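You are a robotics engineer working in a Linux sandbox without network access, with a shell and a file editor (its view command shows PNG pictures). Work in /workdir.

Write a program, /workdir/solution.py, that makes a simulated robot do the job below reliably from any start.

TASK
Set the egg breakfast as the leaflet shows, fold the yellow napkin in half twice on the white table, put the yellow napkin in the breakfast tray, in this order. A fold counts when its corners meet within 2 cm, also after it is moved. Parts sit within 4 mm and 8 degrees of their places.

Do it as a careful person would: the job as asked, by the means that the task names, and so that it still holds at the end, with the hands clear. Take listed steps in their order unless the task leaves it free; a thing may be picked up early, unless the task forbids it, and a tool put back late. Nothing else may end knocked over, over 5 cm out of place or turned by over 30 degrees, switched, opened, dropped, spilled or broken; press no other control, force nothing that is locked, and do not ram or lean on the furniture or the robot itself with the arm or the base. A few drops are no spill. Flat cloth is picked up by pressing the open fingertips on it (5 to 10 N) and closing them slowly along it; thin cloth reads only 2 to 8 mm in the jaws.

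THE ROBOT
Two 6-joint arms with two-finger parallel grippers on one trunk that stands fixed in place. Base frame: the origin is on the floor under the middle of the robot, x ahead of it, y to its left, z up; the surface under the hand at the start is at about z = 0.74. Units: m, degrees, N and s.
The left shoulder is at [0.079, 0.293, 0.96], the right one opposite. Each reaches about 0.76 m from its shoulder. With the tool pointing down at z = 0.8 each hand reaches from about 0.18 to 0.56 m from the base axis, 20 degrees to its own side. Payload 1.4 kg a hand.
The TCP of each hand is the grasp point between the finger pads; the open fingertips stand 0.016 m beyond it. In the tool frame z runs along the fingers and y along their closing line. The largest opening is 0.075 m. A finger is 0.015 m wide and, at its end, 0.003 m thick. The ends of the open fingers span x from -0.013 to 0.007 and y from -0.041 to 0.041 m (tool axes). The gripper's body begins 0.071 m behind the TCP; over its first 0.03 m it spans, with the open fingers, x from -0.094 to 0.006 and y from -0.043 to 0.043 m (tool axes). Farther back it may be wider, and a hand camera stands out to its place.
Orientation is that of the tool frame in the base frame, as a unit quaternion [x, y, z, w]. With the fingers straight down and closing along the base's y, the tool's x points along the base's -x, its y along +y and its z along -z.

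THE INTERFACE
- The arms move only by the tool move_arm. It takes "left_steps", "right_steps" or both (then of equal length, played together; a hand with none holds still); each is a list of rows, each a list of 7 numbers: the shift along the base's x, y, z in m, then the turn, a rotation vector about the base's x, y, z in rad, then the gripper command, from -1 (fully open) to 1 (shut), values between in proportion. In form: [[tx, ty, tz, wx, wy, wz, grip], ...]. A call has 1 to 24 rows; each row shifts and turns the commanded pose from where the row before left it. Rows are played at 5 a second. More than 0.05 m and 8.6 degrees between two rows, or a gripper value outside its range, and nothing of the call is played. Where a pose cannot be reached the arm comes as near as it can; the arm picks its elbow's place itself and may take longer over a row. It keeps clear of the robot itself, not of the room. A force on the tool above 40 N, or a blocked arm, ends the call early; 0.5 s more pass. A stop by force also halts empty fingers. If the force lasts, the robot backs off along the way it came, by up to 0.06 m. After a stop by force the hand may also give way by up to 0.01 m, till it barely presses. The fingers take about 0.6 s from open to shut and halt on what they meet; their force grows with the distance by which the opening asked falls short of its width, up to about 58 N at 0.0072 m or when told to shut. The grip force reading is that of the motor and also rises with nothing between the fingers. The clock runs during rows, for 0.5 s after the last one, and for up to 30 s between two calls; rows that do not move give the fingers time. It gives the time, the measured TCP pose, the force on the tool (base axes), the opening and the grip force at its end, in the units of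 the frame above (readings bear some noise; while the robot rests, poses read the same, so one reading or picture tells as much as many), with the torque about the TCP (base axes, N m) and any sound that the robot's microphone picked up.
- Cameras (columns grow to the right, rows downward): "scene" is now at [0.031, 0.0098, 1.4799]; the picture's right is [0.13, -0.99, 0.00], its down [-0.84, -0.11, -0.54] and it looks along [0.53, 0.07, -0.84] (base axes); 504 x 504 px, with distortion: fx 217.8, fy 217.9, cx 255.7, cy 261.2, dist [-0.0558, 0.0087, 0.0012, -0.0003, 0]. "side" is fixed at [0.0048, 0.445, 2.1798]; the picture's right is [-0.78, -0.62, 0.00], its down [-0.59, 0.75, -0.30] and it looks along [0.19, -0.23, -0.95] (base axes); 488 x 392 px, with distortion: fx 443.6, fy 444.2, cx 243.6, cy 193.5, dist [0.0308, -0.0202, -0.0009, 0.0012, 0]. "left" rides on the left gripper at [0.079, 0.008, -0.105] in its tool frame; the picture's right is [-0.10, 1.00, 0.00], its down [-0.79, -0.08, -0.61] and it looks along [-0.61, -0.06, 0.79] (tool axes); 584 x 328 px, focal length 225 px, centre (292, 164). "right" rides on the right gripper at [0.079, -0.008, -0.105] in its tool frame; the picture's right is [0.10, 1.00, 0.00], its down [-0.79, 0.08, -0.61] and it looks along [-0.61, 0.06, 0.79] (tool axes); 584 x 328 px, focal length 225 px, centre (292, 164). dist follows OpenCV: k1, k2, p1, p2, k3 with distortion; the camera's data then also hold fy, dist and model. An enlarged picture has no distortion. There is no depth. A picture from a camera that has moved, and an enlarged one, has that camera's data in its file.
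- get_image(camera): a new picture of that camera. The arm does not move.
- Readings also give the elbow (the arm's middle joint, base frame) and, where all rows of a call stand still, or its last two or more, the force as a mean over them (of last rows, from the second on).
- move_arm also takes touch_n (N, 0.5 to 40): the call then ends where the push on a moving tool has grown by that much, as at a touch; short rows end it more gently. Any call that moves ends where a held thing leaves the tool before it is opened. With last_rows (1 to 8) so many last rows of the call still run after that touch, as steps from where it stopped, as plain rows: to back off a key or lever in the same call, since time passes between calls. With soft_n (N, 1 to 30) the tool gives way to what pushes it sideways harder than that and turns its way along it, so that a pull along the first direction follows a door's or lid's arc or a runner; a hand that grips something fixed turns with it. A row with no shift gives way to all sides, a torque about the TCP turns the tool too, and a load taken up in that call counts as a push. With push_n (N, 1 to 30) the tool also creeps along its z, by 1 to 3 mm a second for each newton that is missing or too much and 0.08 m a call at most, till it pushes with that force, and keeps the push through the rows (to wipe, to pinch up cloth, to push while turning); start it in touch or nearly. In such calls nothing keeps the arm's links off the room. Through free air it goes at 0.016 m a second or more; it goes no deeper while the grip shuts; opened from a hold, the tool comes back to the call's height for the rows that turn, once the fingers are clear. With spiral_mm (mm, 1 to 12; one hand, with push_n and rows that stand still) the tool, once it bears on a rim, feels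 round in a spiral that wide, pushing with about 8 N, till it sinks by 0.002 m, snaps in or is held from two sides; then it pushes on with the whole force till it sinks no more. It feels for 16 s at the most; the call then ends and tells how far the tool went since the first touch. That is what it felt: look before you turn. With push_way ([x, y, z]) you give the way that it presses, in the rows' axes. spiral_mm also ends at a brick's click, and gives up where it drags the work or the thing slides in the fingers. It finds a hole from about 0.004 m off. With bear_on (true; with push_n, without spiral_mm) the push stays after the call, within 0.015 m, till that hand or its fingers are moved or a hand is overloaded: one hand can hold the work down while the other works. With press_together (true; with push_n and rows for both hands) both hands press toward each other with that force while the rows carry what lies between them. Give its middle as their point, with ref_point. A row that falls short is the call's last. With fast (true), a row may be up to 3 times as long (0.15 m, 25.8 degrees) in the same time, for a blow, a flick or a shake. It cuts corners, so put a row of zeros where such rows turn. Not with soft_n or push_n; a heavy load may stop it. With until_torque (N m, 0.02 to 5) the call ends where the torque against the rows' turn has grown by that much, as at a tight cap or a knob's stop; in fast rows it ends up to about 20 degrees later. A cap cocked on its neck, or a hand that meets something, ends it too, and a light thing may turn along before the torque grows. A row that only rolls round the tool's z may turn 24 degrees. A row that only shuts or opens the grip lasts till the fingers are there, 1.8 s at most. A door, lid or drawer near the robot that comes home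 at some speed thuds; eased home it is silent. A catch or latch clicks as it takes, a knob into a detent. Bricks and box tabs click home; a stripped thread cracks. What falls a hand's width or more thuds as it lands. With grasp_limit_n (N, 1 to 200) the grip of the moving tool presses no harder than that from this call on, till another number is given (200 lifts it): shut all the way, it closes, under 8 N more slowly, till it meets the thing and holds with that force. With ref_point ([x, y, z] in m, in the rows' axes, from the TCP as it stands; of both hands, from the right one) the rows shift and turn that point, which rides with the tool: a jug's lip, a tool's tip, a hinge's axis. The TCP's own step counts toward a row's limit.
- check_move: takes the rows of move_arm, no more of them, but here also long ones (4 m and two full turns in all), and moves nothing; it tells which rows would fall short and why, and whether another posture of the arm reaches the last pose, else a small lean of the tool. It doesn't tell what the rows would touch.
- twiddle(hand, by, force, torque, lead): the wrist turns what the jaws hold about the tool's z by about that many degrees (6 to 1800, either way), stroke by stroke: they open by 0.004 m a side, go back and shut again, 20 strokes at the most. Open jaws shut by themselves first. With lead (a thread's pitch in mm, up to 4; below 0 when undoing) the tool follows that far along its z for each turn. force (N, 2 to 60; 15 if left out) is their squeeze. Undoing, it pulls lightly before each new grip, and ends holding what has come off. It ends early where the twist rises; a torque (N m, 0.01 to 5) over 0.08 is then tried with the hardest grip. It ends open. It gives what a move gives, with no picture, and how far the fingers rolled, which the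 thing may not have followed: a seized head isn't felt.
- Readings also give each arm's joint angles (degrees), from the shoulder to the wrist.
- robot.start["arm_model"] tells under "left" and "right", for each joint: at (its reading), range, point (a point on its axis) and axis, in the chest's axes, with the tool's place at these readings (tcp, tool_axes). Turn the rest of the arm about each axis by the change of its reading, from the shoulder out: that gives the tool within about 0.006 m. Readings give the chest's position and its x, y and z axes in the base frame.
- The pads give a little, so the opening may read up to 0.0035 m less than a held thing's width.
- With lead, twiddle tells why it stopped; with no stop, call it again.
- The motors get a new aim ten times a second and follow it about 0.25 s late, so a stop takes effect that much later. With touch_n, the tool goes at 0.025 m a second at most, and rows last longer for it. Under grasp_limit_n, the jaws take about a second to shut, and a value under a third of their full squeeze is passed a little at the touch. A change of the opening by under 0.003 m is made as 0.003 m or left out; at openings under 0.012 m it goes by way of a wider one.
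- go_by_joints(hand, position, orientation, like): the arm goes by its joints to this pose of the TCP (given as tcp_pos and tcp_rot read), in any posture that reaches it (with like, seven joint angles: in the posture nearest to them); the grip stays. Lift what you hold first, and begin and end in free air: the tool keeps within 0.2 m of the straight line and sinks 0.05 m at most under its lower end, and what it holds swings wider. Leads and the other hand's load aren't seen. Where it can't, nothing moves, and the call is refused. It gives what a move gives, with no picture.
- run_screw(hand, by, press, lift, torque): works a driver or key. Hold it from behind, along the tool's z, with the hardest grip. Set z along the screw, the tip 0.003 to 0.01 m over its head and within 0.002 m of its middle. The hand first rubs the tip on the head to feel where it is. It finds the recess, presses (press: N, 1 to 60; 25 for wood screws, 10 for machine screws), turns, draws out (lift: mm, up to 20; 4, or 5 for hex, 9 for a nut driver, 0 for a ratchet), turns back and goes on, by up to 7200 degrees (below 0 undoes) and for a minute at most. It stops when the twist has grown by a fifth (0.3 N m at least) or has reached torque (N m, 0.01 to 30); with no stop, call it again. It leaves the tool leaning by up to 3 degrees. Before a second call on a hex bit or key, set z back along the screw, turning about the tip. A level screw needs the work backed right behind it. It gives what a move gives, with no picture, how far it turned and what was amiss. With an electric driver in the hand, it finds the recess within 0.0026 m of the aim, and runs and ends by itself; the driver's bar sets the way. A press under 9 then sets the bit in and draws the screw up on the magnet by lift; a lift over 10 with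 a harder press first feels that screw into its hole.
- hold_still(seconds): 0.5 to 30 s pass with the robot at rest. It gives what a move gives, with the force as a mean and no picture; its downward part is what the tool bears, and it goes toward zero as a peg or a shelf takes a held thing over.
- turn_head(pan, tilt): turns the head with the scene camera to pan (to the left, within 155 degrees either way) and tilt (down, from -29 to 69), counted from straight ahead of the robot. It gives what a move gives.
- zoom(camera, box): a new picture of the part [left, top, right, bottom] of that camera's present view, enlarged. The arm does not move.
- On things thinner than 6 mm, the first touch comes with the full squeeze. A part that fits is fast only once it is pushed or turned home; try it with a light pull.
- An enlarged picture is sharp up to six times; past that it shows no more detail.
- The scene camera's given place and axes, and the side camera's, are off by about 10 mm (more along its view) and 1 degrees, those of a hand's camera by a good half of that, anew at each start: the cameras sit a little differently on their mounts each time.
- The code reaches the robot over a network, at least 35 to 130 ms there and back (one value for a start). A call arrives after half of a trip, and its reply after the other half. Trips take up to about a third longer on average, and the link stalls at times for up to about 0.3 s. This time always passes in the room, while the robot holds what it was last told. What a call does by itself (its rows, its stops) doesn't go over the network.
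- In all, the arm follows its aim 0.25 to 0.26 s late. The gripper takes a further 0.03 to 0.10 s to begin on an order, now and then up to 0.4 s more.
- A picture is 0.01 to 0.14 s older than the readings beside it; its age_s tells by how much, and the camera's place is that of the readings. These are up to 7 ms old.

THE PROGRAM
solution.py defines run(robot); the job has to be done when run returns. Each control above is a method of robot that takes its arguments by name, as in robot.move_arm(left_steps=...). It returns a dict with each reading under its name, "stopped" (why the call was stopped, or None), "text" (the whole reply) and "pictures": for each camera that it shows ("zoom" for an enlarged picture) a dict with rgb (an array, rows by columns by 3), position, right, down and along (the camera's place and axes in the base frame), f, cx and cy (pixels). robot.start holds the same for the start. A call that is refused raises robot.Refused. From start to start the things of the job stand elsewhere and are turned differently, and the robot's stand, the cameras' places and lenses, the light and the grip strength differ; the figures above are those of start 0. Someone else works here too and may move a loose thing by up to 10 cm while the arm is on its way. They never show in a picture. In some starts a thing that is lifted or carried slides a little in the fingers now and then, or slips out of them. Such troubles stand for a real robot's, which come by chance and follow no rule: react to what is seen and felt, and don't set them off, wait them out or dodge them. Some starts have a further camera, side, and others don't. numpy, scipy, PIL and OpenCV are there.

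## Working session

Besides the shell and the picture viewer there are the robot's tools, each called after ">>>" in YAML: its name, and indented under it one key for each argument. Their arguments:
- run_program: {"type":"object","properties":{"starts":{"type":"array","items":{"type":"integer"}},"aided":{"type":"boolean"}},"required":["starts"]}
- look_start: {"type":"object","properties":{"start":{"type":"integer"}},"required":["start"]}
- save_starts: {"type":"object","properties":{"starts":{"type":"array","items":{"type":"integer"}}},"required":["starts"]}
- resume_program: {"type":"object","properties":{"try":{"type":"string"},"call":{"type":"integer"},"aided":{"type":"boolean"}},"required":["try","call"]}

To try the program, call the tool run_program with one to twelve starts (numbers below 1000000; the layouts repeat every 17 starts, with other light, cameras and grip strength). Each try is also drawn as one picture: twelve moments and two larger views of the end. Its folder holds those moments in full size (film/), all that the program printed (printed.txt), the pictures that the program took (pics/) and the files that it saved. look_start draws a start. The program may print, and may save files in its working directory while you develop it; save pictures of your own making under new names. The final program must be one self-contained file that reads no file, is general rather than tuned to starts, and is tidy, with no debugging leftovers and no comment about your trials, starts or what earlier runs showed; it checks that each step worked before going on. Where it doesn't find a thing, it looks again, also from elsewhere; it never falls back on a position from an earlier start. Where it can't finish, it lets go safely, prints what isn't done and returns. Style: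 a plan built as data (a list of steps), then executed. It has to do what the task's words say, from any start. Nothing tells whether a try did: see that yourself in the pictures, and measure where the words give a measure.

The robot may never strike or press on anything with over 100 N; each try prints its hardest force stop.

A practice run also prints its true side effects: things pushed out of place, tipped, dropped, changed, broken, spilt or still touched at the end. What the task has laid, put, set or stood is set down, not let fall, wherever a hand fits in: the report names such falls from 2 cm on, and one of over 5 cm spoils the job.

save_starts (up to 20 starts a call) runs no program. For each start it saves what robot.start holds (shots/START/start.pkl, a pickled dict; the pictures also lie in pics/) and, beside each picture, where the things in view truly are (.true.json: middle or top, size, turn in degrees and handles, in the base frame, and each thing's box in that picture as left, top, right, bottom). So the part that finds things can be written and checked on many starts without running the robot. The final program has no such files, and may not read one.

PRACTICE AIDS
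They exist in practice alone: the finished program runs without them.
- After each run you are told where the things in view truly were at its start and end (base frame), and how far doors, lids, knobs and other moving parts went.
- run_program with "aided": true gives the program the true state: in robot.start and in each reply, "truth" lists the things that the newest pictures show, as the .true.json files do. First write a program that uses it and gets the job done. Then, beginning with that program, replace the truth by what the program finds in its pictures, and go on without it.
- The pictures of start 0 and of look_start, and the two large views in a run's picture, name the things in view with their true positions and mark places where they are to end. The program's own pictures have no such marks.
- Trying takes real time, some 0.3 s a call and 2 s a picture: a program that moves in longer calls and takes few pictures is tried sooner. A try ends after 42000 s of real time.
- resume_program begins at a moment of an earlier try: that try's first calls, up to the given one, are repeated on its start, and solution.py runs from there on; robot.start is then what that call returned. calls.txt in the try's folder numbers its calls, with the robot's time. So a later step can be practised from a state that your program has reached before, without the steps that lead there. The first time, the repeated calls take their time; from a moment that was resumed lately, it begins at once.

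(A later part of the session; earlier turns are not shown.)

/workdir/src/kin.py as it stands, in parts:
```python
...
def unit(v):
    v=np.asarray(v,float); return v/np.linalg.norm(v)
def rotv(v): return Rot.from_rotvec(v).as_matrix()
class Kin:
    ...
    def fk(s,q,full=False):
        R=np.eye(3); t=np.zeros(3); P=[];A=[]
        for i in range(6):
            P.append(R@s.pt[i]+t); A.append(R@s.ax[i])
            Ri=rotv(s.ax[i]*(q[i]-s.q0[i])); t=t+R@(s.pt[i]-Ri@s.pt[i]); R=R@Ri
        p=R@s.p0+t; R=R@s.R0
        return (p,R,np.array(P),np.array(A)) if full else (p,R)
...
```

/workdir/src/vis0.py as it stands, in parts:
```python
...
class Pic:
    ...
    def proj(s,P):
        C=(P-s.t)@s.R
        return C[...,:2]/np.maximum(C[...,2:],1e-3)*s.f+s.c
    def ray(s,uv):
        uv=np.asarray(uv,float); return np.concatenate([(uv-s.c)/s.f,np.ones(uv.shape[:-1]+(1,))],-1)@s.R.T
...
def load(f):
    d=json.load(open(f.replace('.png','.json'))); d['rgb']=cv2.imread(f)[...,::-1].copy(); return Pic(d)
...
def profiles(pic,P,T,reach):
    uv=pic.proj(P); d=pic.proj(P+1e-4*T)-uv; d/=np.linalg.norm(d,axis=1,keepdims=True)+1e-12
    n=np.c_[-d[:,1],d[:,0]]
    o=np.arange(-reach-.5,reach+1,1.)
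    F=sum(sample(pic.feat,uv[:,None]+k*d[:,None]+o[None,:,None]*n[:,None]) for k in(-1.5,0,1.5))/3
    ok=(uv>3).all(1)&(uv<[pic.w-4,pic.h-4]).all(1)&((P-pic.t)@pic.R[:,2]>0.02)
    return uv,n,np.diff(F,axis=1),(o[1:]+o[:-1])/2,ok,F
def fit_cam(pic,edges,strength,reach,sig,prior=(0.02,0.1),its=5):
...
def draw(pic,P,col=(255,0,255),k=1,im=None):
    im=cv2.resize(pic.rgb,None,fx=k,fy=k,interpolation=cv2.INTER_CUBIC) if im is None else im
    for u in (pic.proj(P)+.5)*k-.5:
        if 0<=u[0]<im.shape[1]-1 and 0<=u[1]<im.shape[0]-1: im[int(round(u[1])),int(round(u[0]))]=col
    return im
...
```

```bash
cd /workdir; cat > tmp/c.py <<'EOF'
import sys; sys.path.insert(0,'src')
from vis0 import *
from scipy.optimize import least_squares
np.set_printoptions(precision=2,suppress=True,linewidth=220)
data=pickle.load(open('tmp/cal.pkl','rb'))
for s in (0,8,14):
  d0=pickle.load(open(f'shots/{s}/start.pkl','rb'))
  for hand in('right','left'):
    k=Kin(d0['arm_model'][hand],np.array([0,0,.96])); D=data[s,hand]
    def grav(q):
        p,R,P,A=k.fk(q,True); com=[None,(P[1]+P[2])/2,(P[2]+P[3])/2,P[3],P[4],p-0.11*R[:,2]-0.04*R[:,0]]; m=[0,1.2,1.0,.4,.4,.8]
        return np.array([sum(m[j]*9.81*np.cross(com[j]-P[i],[0,0,-1])@A[i] for j in range(max(i,1),6)) for i in range(6)])
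    for d in D: d['g']=grav(d['q']); d['W']=np.linalg.cholesky(np.linalg.inv(d['cov'])).T*4
    for i,d in enumerate(D): d['dir']=np.sign(d['q']-(D[i-1]['q'] if i else k.q0))
    def err(x,d):
        p0,R0=k.fk(d['q']); p,R=k.fk(d['q']+x[:6]+x[12:18]*d['g']+x[24:30]*d['dir']+x[30:36]*np.sign(d['g']))
        p=p+d['tcp']-p0; R=R@R0.T@d['Rt']
        ct=d['Rt'].T@(d['tr']-d['tcp'])+x[6:9]; cR=rotv(x[9:12])@d['Rt'].T@d['Rr']
        t=p+R@ct; Rc=R@cR
        B=rotv(x[21:24]); b=k.pt[0]; t=B@(t-b)+b+x[18:21]; Rc=B@Rc
        return np.r_[d['Rz'].T@(t-d['t']),d['Rz'].T@Rot.from_matrix(Rc@d['R'].T).as_rotvec()],t,Rc
    for name,sg in (('off',(0,0,0,0)),('off+grav',(1,0,0,0)),('off+grav+base',(1,1,0,0)),('off+grav+lash',(1,0,1,0)),('off+grav+gsign',(1,0,0,1))):
        if hand=='left' and name!='off+grav': continue
        sig=np.r_[[.05]*6,[.004]*3,[.012]*3,[1e-7+sg[0]*.01]*6,[.0005+sg[1]*.01]*3,[1e-7+sg[1]*.02]*2,.005,[1e-7+sg[2]*.01]*6,[1e-7+sg[3]*.01]*6]
        f=lambda z:np.r_[np.concatenate([d['W']@err(z*sig,d)[0] for d in D]),z]
        r=least_squares(f,np.zeros(36),loss='soft_l1',f_scale=2); x=r.x*sig
        E=[]
        for d in D:
            _,t,Rc=err(x,d); pt=d['t']+d['R']@[0,-.08,.28]; E.append(t+Rc@d['R'].T@(pt-d['t'])-pt)
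        print(s,hand,name,'chi',round(np.sqrt(np.mean(r.fun**2)),2),'pt rms mm',np.sqrt(np.mean(np.square(E),0))*1000,'dq',np.degrees(x[:6]),'mount',x[6:9]*1000,np.degrees(x[9:12]),'g',np.degrees(x[13:17]),*([np.degrees(x[24:30])] if sg[2] else []),*([x[18:21]*1000,np.degrees(x[21:24])] if sg[1] else []),*([np.degrees(x[30:36])] if sg[3] else []))
EOF
time python3 tmp/c.py
```

```text
0 right off chi 9.37 pt rms mm [2.26 1.28 2.09] dq [-0.23 -0.41  1.19  0.65 -1.44 -2.68] mount [ 5.28  4.08 -4.81] [ 0.41 -0.1  -0.64] g [ 0. -0.  0.  0.]
0 right off+grav chi 9.47 pt rms mm [2.41 1.56 2.06] dq [-0.26 -1.81  2.56  0.81 -1.36 -2.57] mount [ 6.31  2.99 -2.47] [ 0.31 -0.27 -0.76] g [ 0.08 -0.2   0.66  1.31]
0 right off+grav+base chi 8.38 pt rms mm [2.08 1.68 1.6 ] dq [ 0.2  -0.39  0.93  1.32 -1.74 -2.52] mount [ 4.13  2.87 -6.26] [-0.06  0.1  -0.14] g [ 0.03  0.02 -0.11  1.29] [11.28 -3.16 -4.09] [-0.63 -1.18 -0.01]
0 right off+grav+lash chi 8.87 pt rms mm [2.69 1.11 1.99] dq [-0.53 -0.78  1.75  1.3  -1.38 -3.39] mount [ 7.15  3.37 -1.78] [ 0.15 -0.27 -0.22] g [ 0.04 -0.22  0.33  0.75] [-0.15 -0.01  0.04  0.01 -0.04 -0.17]
0 right off+grav+gsign chi 9.22 pt rms mm [2.31 1.49 2.06] dq [-0.16 -1.51  2.13  0.83 -1.36 -2.59] mount [ 6.9   2.99 -3.19] [ 0.3  -0.34 -0.68] g [ 0.08 -0.14  0.49  1.87] [-0.   -0.06  0.08  0.03 -0.1   0.11]
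0 left off+grav chi 7.81 pt rms mm [3.73 0.97 1.19] dq [-0.01 -2.86  2.6   1.65  0.73  0.92] mount [-1.35 -4.2  13.86] [-0.13 -0.15  0.45] g [ 0.09 -0.35  1.02  2.54]
8 right off chi 9.62 pt rms mm [3.13 1.37 1.49] dq [-0.52 -0.08  0.34  2.93 -1.05 -3.52] mount [ 5.64 -1.63 -0.52] [ 0.17 -0.95 -0.62] g [-0. -0.  0. -0.]
8 right off+grav chi 9.47 pt rms mm [3.17 1.27 1.54] dq [-0.42 -0.67  2.61  2.84 -1.04 -3.46] mount [ 6.49 -1.11  0.55] [ 0.22 -1.02 -0.55] g [ 0.02 -0.3  -0.22  0.76]
8 right off+grav+base chi 8.83 pt rms mm [3.33 1.23 1.3 ] dq [-0.13 -0.51  2.13  2.52 -1.24 -3.33] mount [ 6.3  -1.85  0.77] [-0.14 -0.93 -0.24] g [-0.01 -0.18 -0.62  0.09] [16.18 -2.38  5.31] [-1.    0.1   0.07]
8 right off+grav+lash chi 7.9 pt rms mm [2.64 1.02 1.47] dq [-0.66  1.38  0.58  3.34 -1.02 -4.05] mount [ 4.4  -2.37  1.89] [ 0.03 -0.93 -0.3 ] g [-0.07 -0.29 -0.11  0.53] [-0.15  0.    0.04 -0.03 -0.01  0.01]
8 right off+grav+gsign chi 9.45 pt rms mm [3.2  1.23 1.56] dq [-0.4  -0.58  2.49  2.76 -1.06 -3.42] mount [ 6.57 -1.04  0.45] [ 0.23 -1.03 -0.58] g [ 0.01 -0.3  -0.28  0.8 ] [ 0.   -0.02  0.09  0.1  -0.02  0.12]
8 left off+grav chi 5.76 pt rms mm [1.6  1.2  1.68] dq [ 0.2  -3.07  5.25 -2.7  -0.47  0.85] mount [ 4.47 -0.89 -2.97] [0.21 0.1  0.07] g [ 0.13 -0.52  0.05  1.32]
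14 right off chi 8.14 pt rms mm [2.18 1.61 1.96] dq [ 0.61 -0.48  0.34 -0.13  0.63 -0.36] mount [ 15.87   2.76 -12.47] [ 0.57 -0.44  0.07] g [ 0.  0.  0. -0.]
14 right off+grav chi 8.08 pt rms mm [2.19 1.7  1.85] dq [ 0.5  -1.11  0.72 -0.12  0.62 -0.36] mount [ 15.43   2.35 -14.36] [ 0.55 -0.4  -0.03] g [ 0.04 -0.05  0.24 -0.5 ]
14 right off+grav+base chi 7.97 pt rms mm [2.22 1.76 1.83] dq [0.93 0.34 0.17 0.1  0.47 0.14] mount [ 14.7    2.36 -14.49] [ 0.48 -0.21  0.01] g [ 0.01 -0.03  0.    0.3 ] [ 1.81 -5.86  0.48] [-0.15 -1.04  0.05]
14 right off+grav+lash chi 6.84 pt rms mm [1.68 1.13 1.87] dq [ 0.91 -0.21  1.81 -0.33  0.67  0.15] mount [ 13.69   1.52 -16.82] [ 0.59 -0.23 -0.22] g [-0.   -0.26 -0.44 -0.97] [-0.18 -0.    0.01 -0.09 -0.04  0.05]
14 right off+grav+gsign chi 8.04 pt rms mm [2.11 1.81 1.83] dq [ 0.47 -1.14  0.84 -0.11  0.62 -0.44] mount [ 15.56   2.09 -14.29] [ 0.51 -0.44  0.01] g [ 0.05 -0.07  0.24 -0.73] [-0.   -0.05  0.03 -0.    0.05  0.09]
14 left off+grav chi 55.37 pt rms mm [6.33 7.63 7.55] dq [-1.19  6.9  -4.46  7.97  1.72 -2.5 ] mount [-0.3   0.13  1.27] [ 0.35 -0.23 -0.26] g [-0.16 -0.25  0.92 -2.71]
real	2m26.164s
user	2m25.744s
sys	0m0.158s
```

```bash
cd /workdir
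python3 - <<'EOF'
import cv2,numpy as np
ims=[]
for n in('013','017'):
    im=cv2.imread(f'runs/004_start0/pics/{n}_right.png')[120:,90:470]
    im=np.clip(255*(im/255.)**0.6,0,255).astype(np.uint8)
    im=cv2.resize(im,None,fx=3,fy=3,interpolation=cv2.INTER_CUBIC)
    for x in range(100,470,20): cv2.putText(im,str(x),((x-90)*3-10,10),0,.33,(255,0,0)); im[12:20,(x-90)*3+1]=(255,0,0)
    for y in range(140,328,20): cv2.putText(im,str(y),(0,(y-120)*3),0,.33,(255,0,0)); im[(y-120)*3+1,22:30]=(255,0,0)
    ims.append(im)
cv2.imwrite('tmp/m.png',np.vstack(ims))
EOF
```

```text
(no output)
```

View /workdir/tmp/m.png

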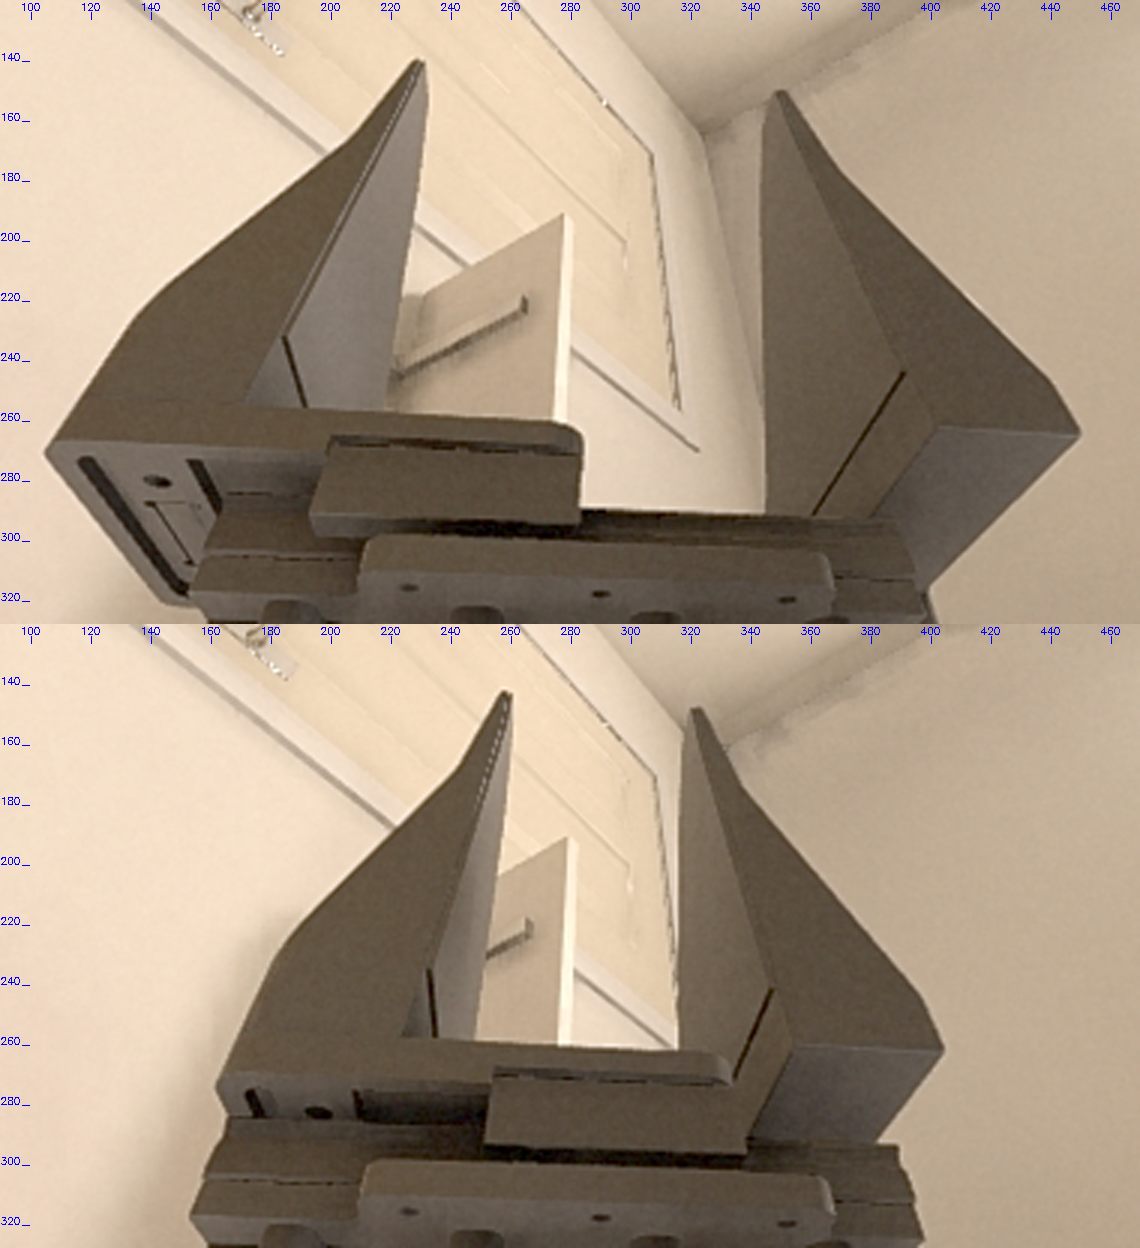

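```bash
cd /workdir; cat > tmp/fing.py <<'EOF'
import sys; sys.path.insert(0,'src')
from vis0 import *
from scipy.optimize import least_squares
from scipy.sparse import lil_matrix
np.set_printoptions(precision=2,suppress=True,linewidth=220)
def rod(v): return cv2.Rodrigues(np.asarray(v,float))[0]
obs=[]  # (mount index, pic in tool frame, gap)
def add(i,p,r,hand):
    Rt=Rot.from_quat(r[hand+'_tcp_rot']).as_matrix(); p.t=(p.t-r[hand+'_tcp_pos'])@Rt; p.R=Rt.T@p.R
    obs.append([i,p,r[hand+'_finger_gap'],hand])
for s in range(17):
    d=pickle.load(open(f'shots/{s}/start.pkl','rb'))
    for j,hand in enumerate(('right','left')): add(2*s+j,Pic(d['pictures'][hand]),d,hand)
nom={h:(np.mean([o[1].t for o in obs if o[3]==h],0),Rot.from_matrix([o[1].R for o in obs if o[3]==h]).mean().as_matrix()) for h in('right','left')}
print(nom['right'][0]*1000,nom['left'][0]*1000,np.round(nom['right'][1]*1000),np.round(nom['left'][1]*1000),sep='\n')
for run,s,sel in(('004_start0',0,range(4)),('006_start0',0,(0,1,22,23)),('006_start8',8,(0,1,22,23)),('006_start14',14,(0,1,22,23))):
    L=pickle.load(open(f'runs/{run}/log.pkl','rb'))
    recs=[(L[i][1]['camera'],[l[2] for l in L[:i] if l[0]=='move_arm'][-1]) for i in range(len(L)) if L[i][0]=='get_image']
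    fs=sorted(f for f in glob.glob(f'runs/{run}/pics/*.png') if 'zoom' not in f and '000_' not in f)
    for k in sel: add(2*s+(recs[k][0]=='left'),load(fs[k]),recs[k][1],recs[k][0])
# initial outline from two openings of start 0, right hand
p=obs[0][1]
def tri(a,b,s):
    da,db=p.ray(a),p.ray(b); x=np.linalg.lstsq(np.c_[da,-db],np.array([0,s*(.075-.0381)/2,0]),rcond=None)[0]
    P=p.t+x[0]*da; return [P[0],s*P[1]-.0375,P[2]]
V=np.array([tri((227,140),(257,142.5),-1),tri((205,167),(241,170),-1),tri((137,222),(183,228),-1),tri((232.5,152),(260,152),-1),tri((222,215),(254,215),-1)])
print(V*1000)
V=np.array([[.006,.003,.0155],[.006,.0075,-.009],[.007,.024,-.044],[.007,.027,-.056],[-.013,0,.008],[-.05,0,-.03],[.006,0,.0155]])
SEG=[(0,1,8,.12,.9),(1,2,14,.08,.9),(2,3,5,.2,.8),(5,4,8,.3,.9),(6,0,2,.3,.7)]
def model(V,g):
    P=[];T=[]
    for s in(-1,1):
        W=V*[1,s,1]+[0,s*g/2,0]
        for a,b,n,t0,t1 in SEG:
            t=np.linspace(t0,t1,n)[:,None]; P.append(W[a]+t*(W[b]-W[a])); T.append(np.tile(s*unit(W[b]-W[a]),(n,1)))
    return np.vstack(P),np.vstack(T)
def dark(G,F): return (np.clip(-G[...,0]*SGN,0,None)/.08)**2*(np.minimum(F[:,1:,0],F[:,:-1,0])<4.9)
SGN=1
M=np.zeros((34,6))
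def setp(o,M):
    t,R=nom[o[3]]; o[1].t=t+M[o[0],:3]; o[1].R=rod(M[o[0],3:])@R
for o in obs:
    setp(o,M)
    g=o[2]
    fit_cam(o[1],lambda e:model(V,g),dark,24,[12,6,3,1.5],(0.006,0.004),its=2)
    if o[2]>.07: M[o[0]]=np.r_[o[1].t-nom[o[3]][0],cv2.Rodrigues(o[1].R@nom[o[3]][1].T)[0][:,0]]
free=np.ones(V.shape,bool); free[4:,1]=False
for reach in(7,4,3):
    ms=[]
    for o in obs:
        setp(o,M); P,T=model(V,o[2]); uv,n,G,of,ok,F=profiles(o[1],P,T,reach)
        E=np.exp(F[...,0]); S=np.clip(-np.diff(E,axis=1),0,None)**2; k=S.argmax(1); w=S*(np.abs(of-of[k][:,None])<=2); m=(w*of).sum(1)/(w.sum(1)+1e-9)
        ms.append((uv+m[:,None]*n,n,ok&(S.max(1)>100)&((o[2]>.03)|(np.abs(P[:,1])>o[2]/2+1e-4))))
    V0=V.copy()
    def res(z):
        Vn=V0.copy(); Vn[free]+=z[:free.sum()]*1e-3; Mn=z[free.sum():].reshape(34,6)*1e-3; out=[]
        for o,(uv,n,ok) in zip(obs,ms):
            setp(o,Mn); out.append(((o[1].proj(model(Vn,o[2])[0])-uv)*n).sum(1)*ok/.3)
        return np.r_[np.concatenate(out),(Mn/np.r_[[.005]*3,[.008]*3]).ravel(),z[:free.sum()]/5]
    nv=free.sum(); npt=len(ms[0][0]); Sp=lil_matrix((npt*len(obs)+204+nv,nv+204)); Sp[:npt*len(obs),:nv]=1
    for j,o in enumerate(obs): Sp[j*npt:(j+1)*npt,nv+6*o[0]:nv+6*o[0]+6]=1
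    for j in range(204): Sp[npt*len(obs)+j,nv+j]=1
    for j in range(nv): Sp[npt*len(obs)+204+j,j]=1
    r=least_squares(res,np.r_[np.zeros(nv),M.ravel()*1e3],jac_sparsity=Sp,loss='soft_l1',max_nfev=25,x_scale='jac')
    V[free]+=r.x[:nv]*1e-3; M=r.x[nv:].reshape(34,6)*1e-3
    print('med px',np.median(np.abs(r.fun[:npt*len(obs)]))*.3); print(V*1000)
print('mean',M.mean(0)*1000,'std',M.std(0)*1000); print(M[[0,1,16,17,28,29]]*1000)
pickle.dump((V,M,nom),open('tmp/fing.pkl','wb'))
ims=[]
for j in(0,3,35,38):
    o=obs[j]; setp(o,M); ims.append(draw(o[1],model(V,o[2])[0],(255,0,0),2)[240:580,170:950])
cv2.imwrite('tmp/m.png',np.vstack([np.hstack(ims[:2]),np.hstack(ims[2:])])[...,::-1])
EOF
time python3 tmp/fing.py
```

```text
[  79.31   -8.14 -103.6 ]
[  78.92    7.71 -104.79]
[[  98. -787. -609.]
 [ 995.   77.   60.]
 [  -0. -612.  791.]]
[[ -97. -787. -610.]
 [ 995.  -77.  -60.]
 [   0. -612.  791.]]
[[  2.82   2.2   14.79]
 [  3.31   7.11 -13.18]
 [ -0.05  24.46 -46.68]
 [-10.06   0.79  20.47]
 [-27.2   -0.24 -18.92]]
med px 0.1378347889225563
[[   6.35    2.8    16.02]
 [   6.2     7.77  -10.15]
 [   5.93   23.79  -47.35]
 [   5.03   42.72 -122.36]
 [ -12.74    0.      9.13]
 [  21.8     0.     27.9 ]
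 [   5.18    0.     19.16]]
med px 0.02145156743017385
[[   5.6     2.85   17.4 ]
 [   5.73    7.61   -9.41]
 [   5.7    28.65  -59.34]
 [   7.49   39.74 -121.95]
 [  -5.42    0.     24.  ]
 [  95.13    0.     51.32]
 [   3.08    0.     22.24]]
med px 0.028434025503941307
[[   5.25    2.81   17.91]
 [   5.4     7.51   -8.7 ]
 [   5.4    33.1   -70.42]
 [  12.49   29.97 -127.97]
 [  -4.78    0.     27.96]
 [  99.57    0.     43.21]
 [  -0.96    0.     27.83]]
mean [ 0.34 -0.29  0.4   1.05 -0.2   0.4 ] std [5.17 2.31 4.5  5.01 5.28 6.12]
[[ 4.15  0.25 -1.16 -4.87  5.78 -3.19]
 [-4.3  -1.68  6.57  0.89  4.36  5.31]
 [ 1.2  -3.84  2.82 -7.99 -4.85  2.36]
 [ 2.72 -0.4   5.84  2.47  3.34 -3.69]
 [ 8.03  1.58 -8.46  5.57  4.48  8.14]
 [-2.    1.9   8.04  6.41  1.18  0.04]]
real	0m29.966s
user	0m29.251s
sys	0m0.492s
```

View /workdir/tmp/m.png

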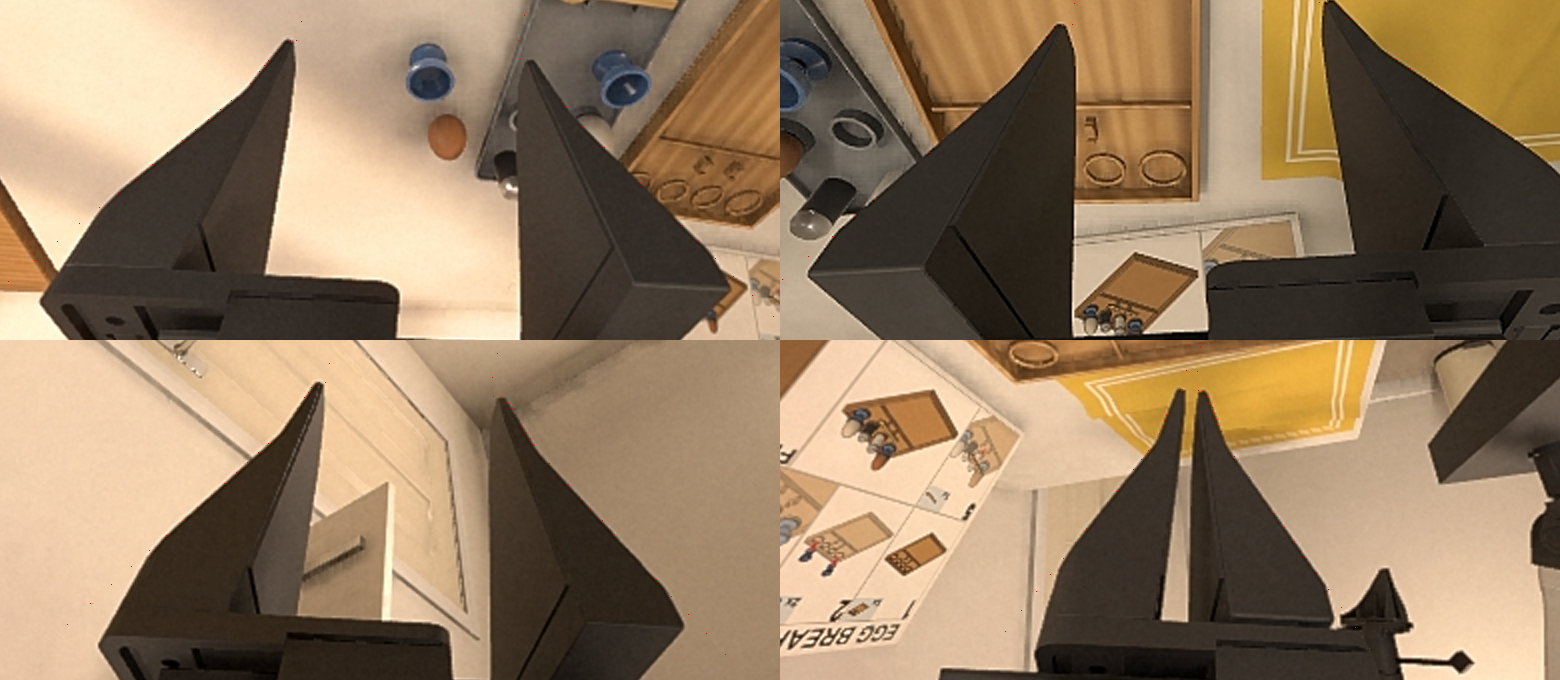

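```bash
cd /workdir; python3 - <<'EOF'
s=open('tmp/fing.py').read()
s=s.replace("V=np.array([[.006,.003,.0155],[.006,.0075,-.009],[.007,.024,-.044],[.007,.027,-.056],[-.013,0,.008],[-.05,0,-.03],[.006,0,.0155]])",
"V=np.array([[.006,.003,.0155],[.006,.0075,-.009],[.006,.0228,-.045],[.006,.0228,-.058],[-.013,0,.009],[-.04,0,-.02],[.006,0,.0155],[.006,.003,.0155],[.006,.0228,-.048]])")
s=s.replace("(2,3,5,.2,.8),(5,4,8,.3,.9),(6,0,2,.3,.7)]","(8,3,5,.1,.8),(5,4,8,.1,.9),(6,7,2,.35,.65)]")
s=s.replace("free=np.ones(V.shape,bool); free[4:,1]=False","free=np.zeros(V.shape,bool); free[[0,1,2,3,8],:2]=True; free[1,2]=True; free[[6,7],2]=True; free[[4,5],1]=True")
s=s.replace("z[:free.sum()]/5]","z[:free.sum()]/1]").replace("for reach in(7,4,3)","for reach in(7,5,3,3)").replace("; print(V*1000)\nprint('mean'","\nprint(V*1000)\nprint('mean'")
open('tmp/fing.py','w').write(s)
EOF
time python3 tmp/fing.py | tail -21
```

```text
 [-27.2   -0.24 -18.92]]
med px 0.13687346499552597
med px 0.08337478288342942
med px 0.12305648626839111
med px 0.1420002758238194
[[  9.49   4.08  15.5 ]
 [  9.32   7.71  -4.08]
 [  8.84  25.25 -45.  ]
 [  8.17  24.94 -58.  ]
 [-13.    -0.01   9.  ]
 [-40.     1.87 -20.  ]
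 [  6.     0.    27.06]
 [  6.     3.    28.34]
 [ 10.28  24.11 -48.  ]]
mean [ 3.85 -0.25  5.05  0.92  3.44  0.69] std [ 5.28  4.12  4.45 14.24  5.12 19.14]
[[ 8.12 -0.18  3.89 -8.04  6.37 -4.63]
 [-0.49 -1.4  11.92  3.42  5.26  6.18]
 [ 5.23 -3.39  8.47 -6.58 -6.72  6.3 ]
 [ 6.82 -0.14 11.26  5.32  1.77 -3.54]
 [12.3   1.25 -2.97  3.15  1.26  7.02]
 [ 2.03  2.11 13.52  8.99 -0.02 -0.24]]
real	0m32.521s
user	0m32.367s
sys	0m0.304s
```

View /workdir/tmp/m.png

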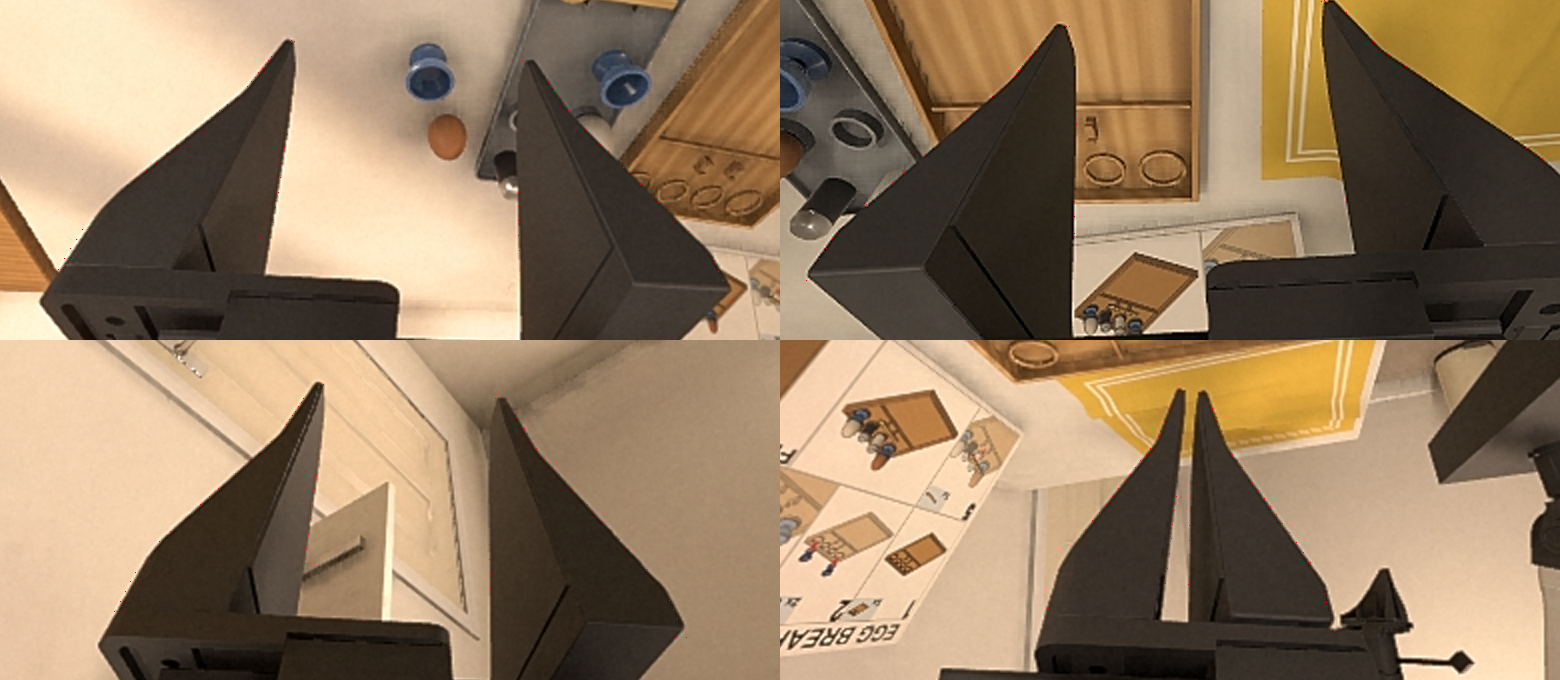

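```bash
cd /workdir; python3 - <<'EOF'
s=open('tmp/fing.py').read()
s=s.replace("(8,3,5,.1,.8),(5,4,8,.1,.9)","(5,4,8,.3,.9)").replace("(1,2,14,.08,.9)","(1,2,14,.08,.85)")
s=s.replace("free[[0,1,2,3,8],:2]=True; free[1,2]=True; free[[6,7],2]=True","free[[0,1,2],:2]=True; free[1,2]=True; free[0,0]=False")
s=s.replace("obs.append([i,p,r[hand+'_finger_gap'],hand])","obs.append([i,p,r[hand+'_finger_gap'],hand,(p.t.copy(),p.R.copy())])").replace("t,R=nom[o[3]]; o[1].t","t,R=o[4]; o[1].t").replace("o[1].t-nom[o[3]][0]","o[1].t-o[4][0]").replace("o[1].R@nom[o[3]][1].T","o[1].R@o[4][1].T")
s=s.replace("# initial outline","print('reported mount std',np.std([o[4][0] for o in obs[:34:2]],0)*1000,'f',[round(o[1].f) for o in obs[:34:2]])\n#")
s=s.replace("(0.006,0.004),its=2)","(0.006,0.004),its=4)").replace("[.006,0,.0155],[.006,.003,.0155]","[.006,0,.016],[.006,.003,.016]")
open('tmp/fing.py','w').write(s)
EOF
echo "print(np.round(M*1000,0)[:34].T)" >> tmp/fing.py
time python3 tmp/fing.py | tail -36
```

```text
 [  -0. -612.  791.]]
[[ -97. -787. -610.]
 [ 995.  -77.  -60.]
 [   0. -612.  791.]]
reported mount std [1.02 0.53 0.95] f [225, 225, 225, 225, 225, 225, 225, 225, 225, 225, 225, 225, 225, 225, 225, 225, 225]
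[[  2.82   2.2   14.79]
 [  3.31   7.11 -13.18]
 [ -0.05  24.46 -46.68]
 [-10.06   0.79  20.47]
 [-27.2   -0.24 -18.92]]
med px 0.07806881673783252
med px 0.09685073409261984
med px 0.0906690229208733
med px 0.09021175001343215
[[  6.     2.66  15.5 ]
 [  5.41   7.58  -9.78]
 [  5.59  22.03 -45.  ]
 [  6.    22.8  -58.  ]
 [-13.    -0.14   9.  ]
 [-40.     1.63 -20.  ]
 [  6.     0.    16.  ]
 [  6.     3.    16.  ]
 [  6.    22.8  -48.  ]]
mean [-0.06 -0.28 -0.54  0.66  4.09  0.38] std [5.57 2.2  4.66 4.88 4.88 6.58]
[[  2.48  -2.12  -1.73  -9.09  12.46 -21.38]
 [ -5.69  -1.18   5.86   0.06  10.05   5.78]
 [  0.85  -3.67   2.04  -2.86  -1.26  12.01]
 [  1.49   0.03   5.21   1.73   5.61  -1.64]
 [ 11.15   1.6  -13.42   5.82   7.     9.01]
 [ -1.99   1.45   6.29   6.21   3.1    0.75]]
[[  2.  -6.  -6. -11.  -8.   7.  -0.  -0.   4.   1.   0.   3.   3.  -4.  -6.   7.   1.   1.  -2.  -0.  -9.  -3.   9.   9.   0.   1.  -4.   8.  11.  -2.  -9.  -6.   2.   5.]
 [ -2.  -1.   2.  -0.  -3.  -2.  -1.   0.   5.   2.  -3.   5.  -2.  -2.   1.   1.  -4.   0.  -0.  -2.  -3.  -3.   1.   2.   0.   2.   1.  -2.   2.   1.  -2.   1.   1.  -1.]
 [ -2.   6.   1.   5.   6.   6.  -1.  -1.  -3.  -3.  -4.  -5.  -8.  -1.  -5.  -1.   2.   5.  -3.   3.  -1.   3.  -5.  -3.  -1.  -1.   6.  -9. -13.   6.  -2.   0.   4.  -2.]
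 [ -9.   0.  -1.   0.   1.   8.  -2.   8.   7.  -4.  -5.  -2.  -6.   4.  -2.   8.  -3.   2.   1.  -1.  -3.  11.  -6.   4.  -1.  -6.   6.  -3.   6.   6.  -2.  -3.   4.   3.]
 [ 12.  10.  -1.   4.  12.   6.   3.   6.  -0.  10. -10.   4.  11.   4.  -0.  -1.  -1.   6.   9.   3.   6.  -1.   1.   4.   7.   3.  10.   5.   7.   3.   6.  -6.   5.   1.]
 [-21.   6.   2.   4.   5.  -3.   1.   0.   0.  -5.  -2.  -5.  -4.  -6.  -7.  -0.  12.  -2. -10.  10.   9.   5.   3.   6.  -4.   1.   8.  -4.   9.   1.   4.   8.  -1.  -4.]]
real	0m17.162s
user	0m17.021s
sys	0m0.253s
```

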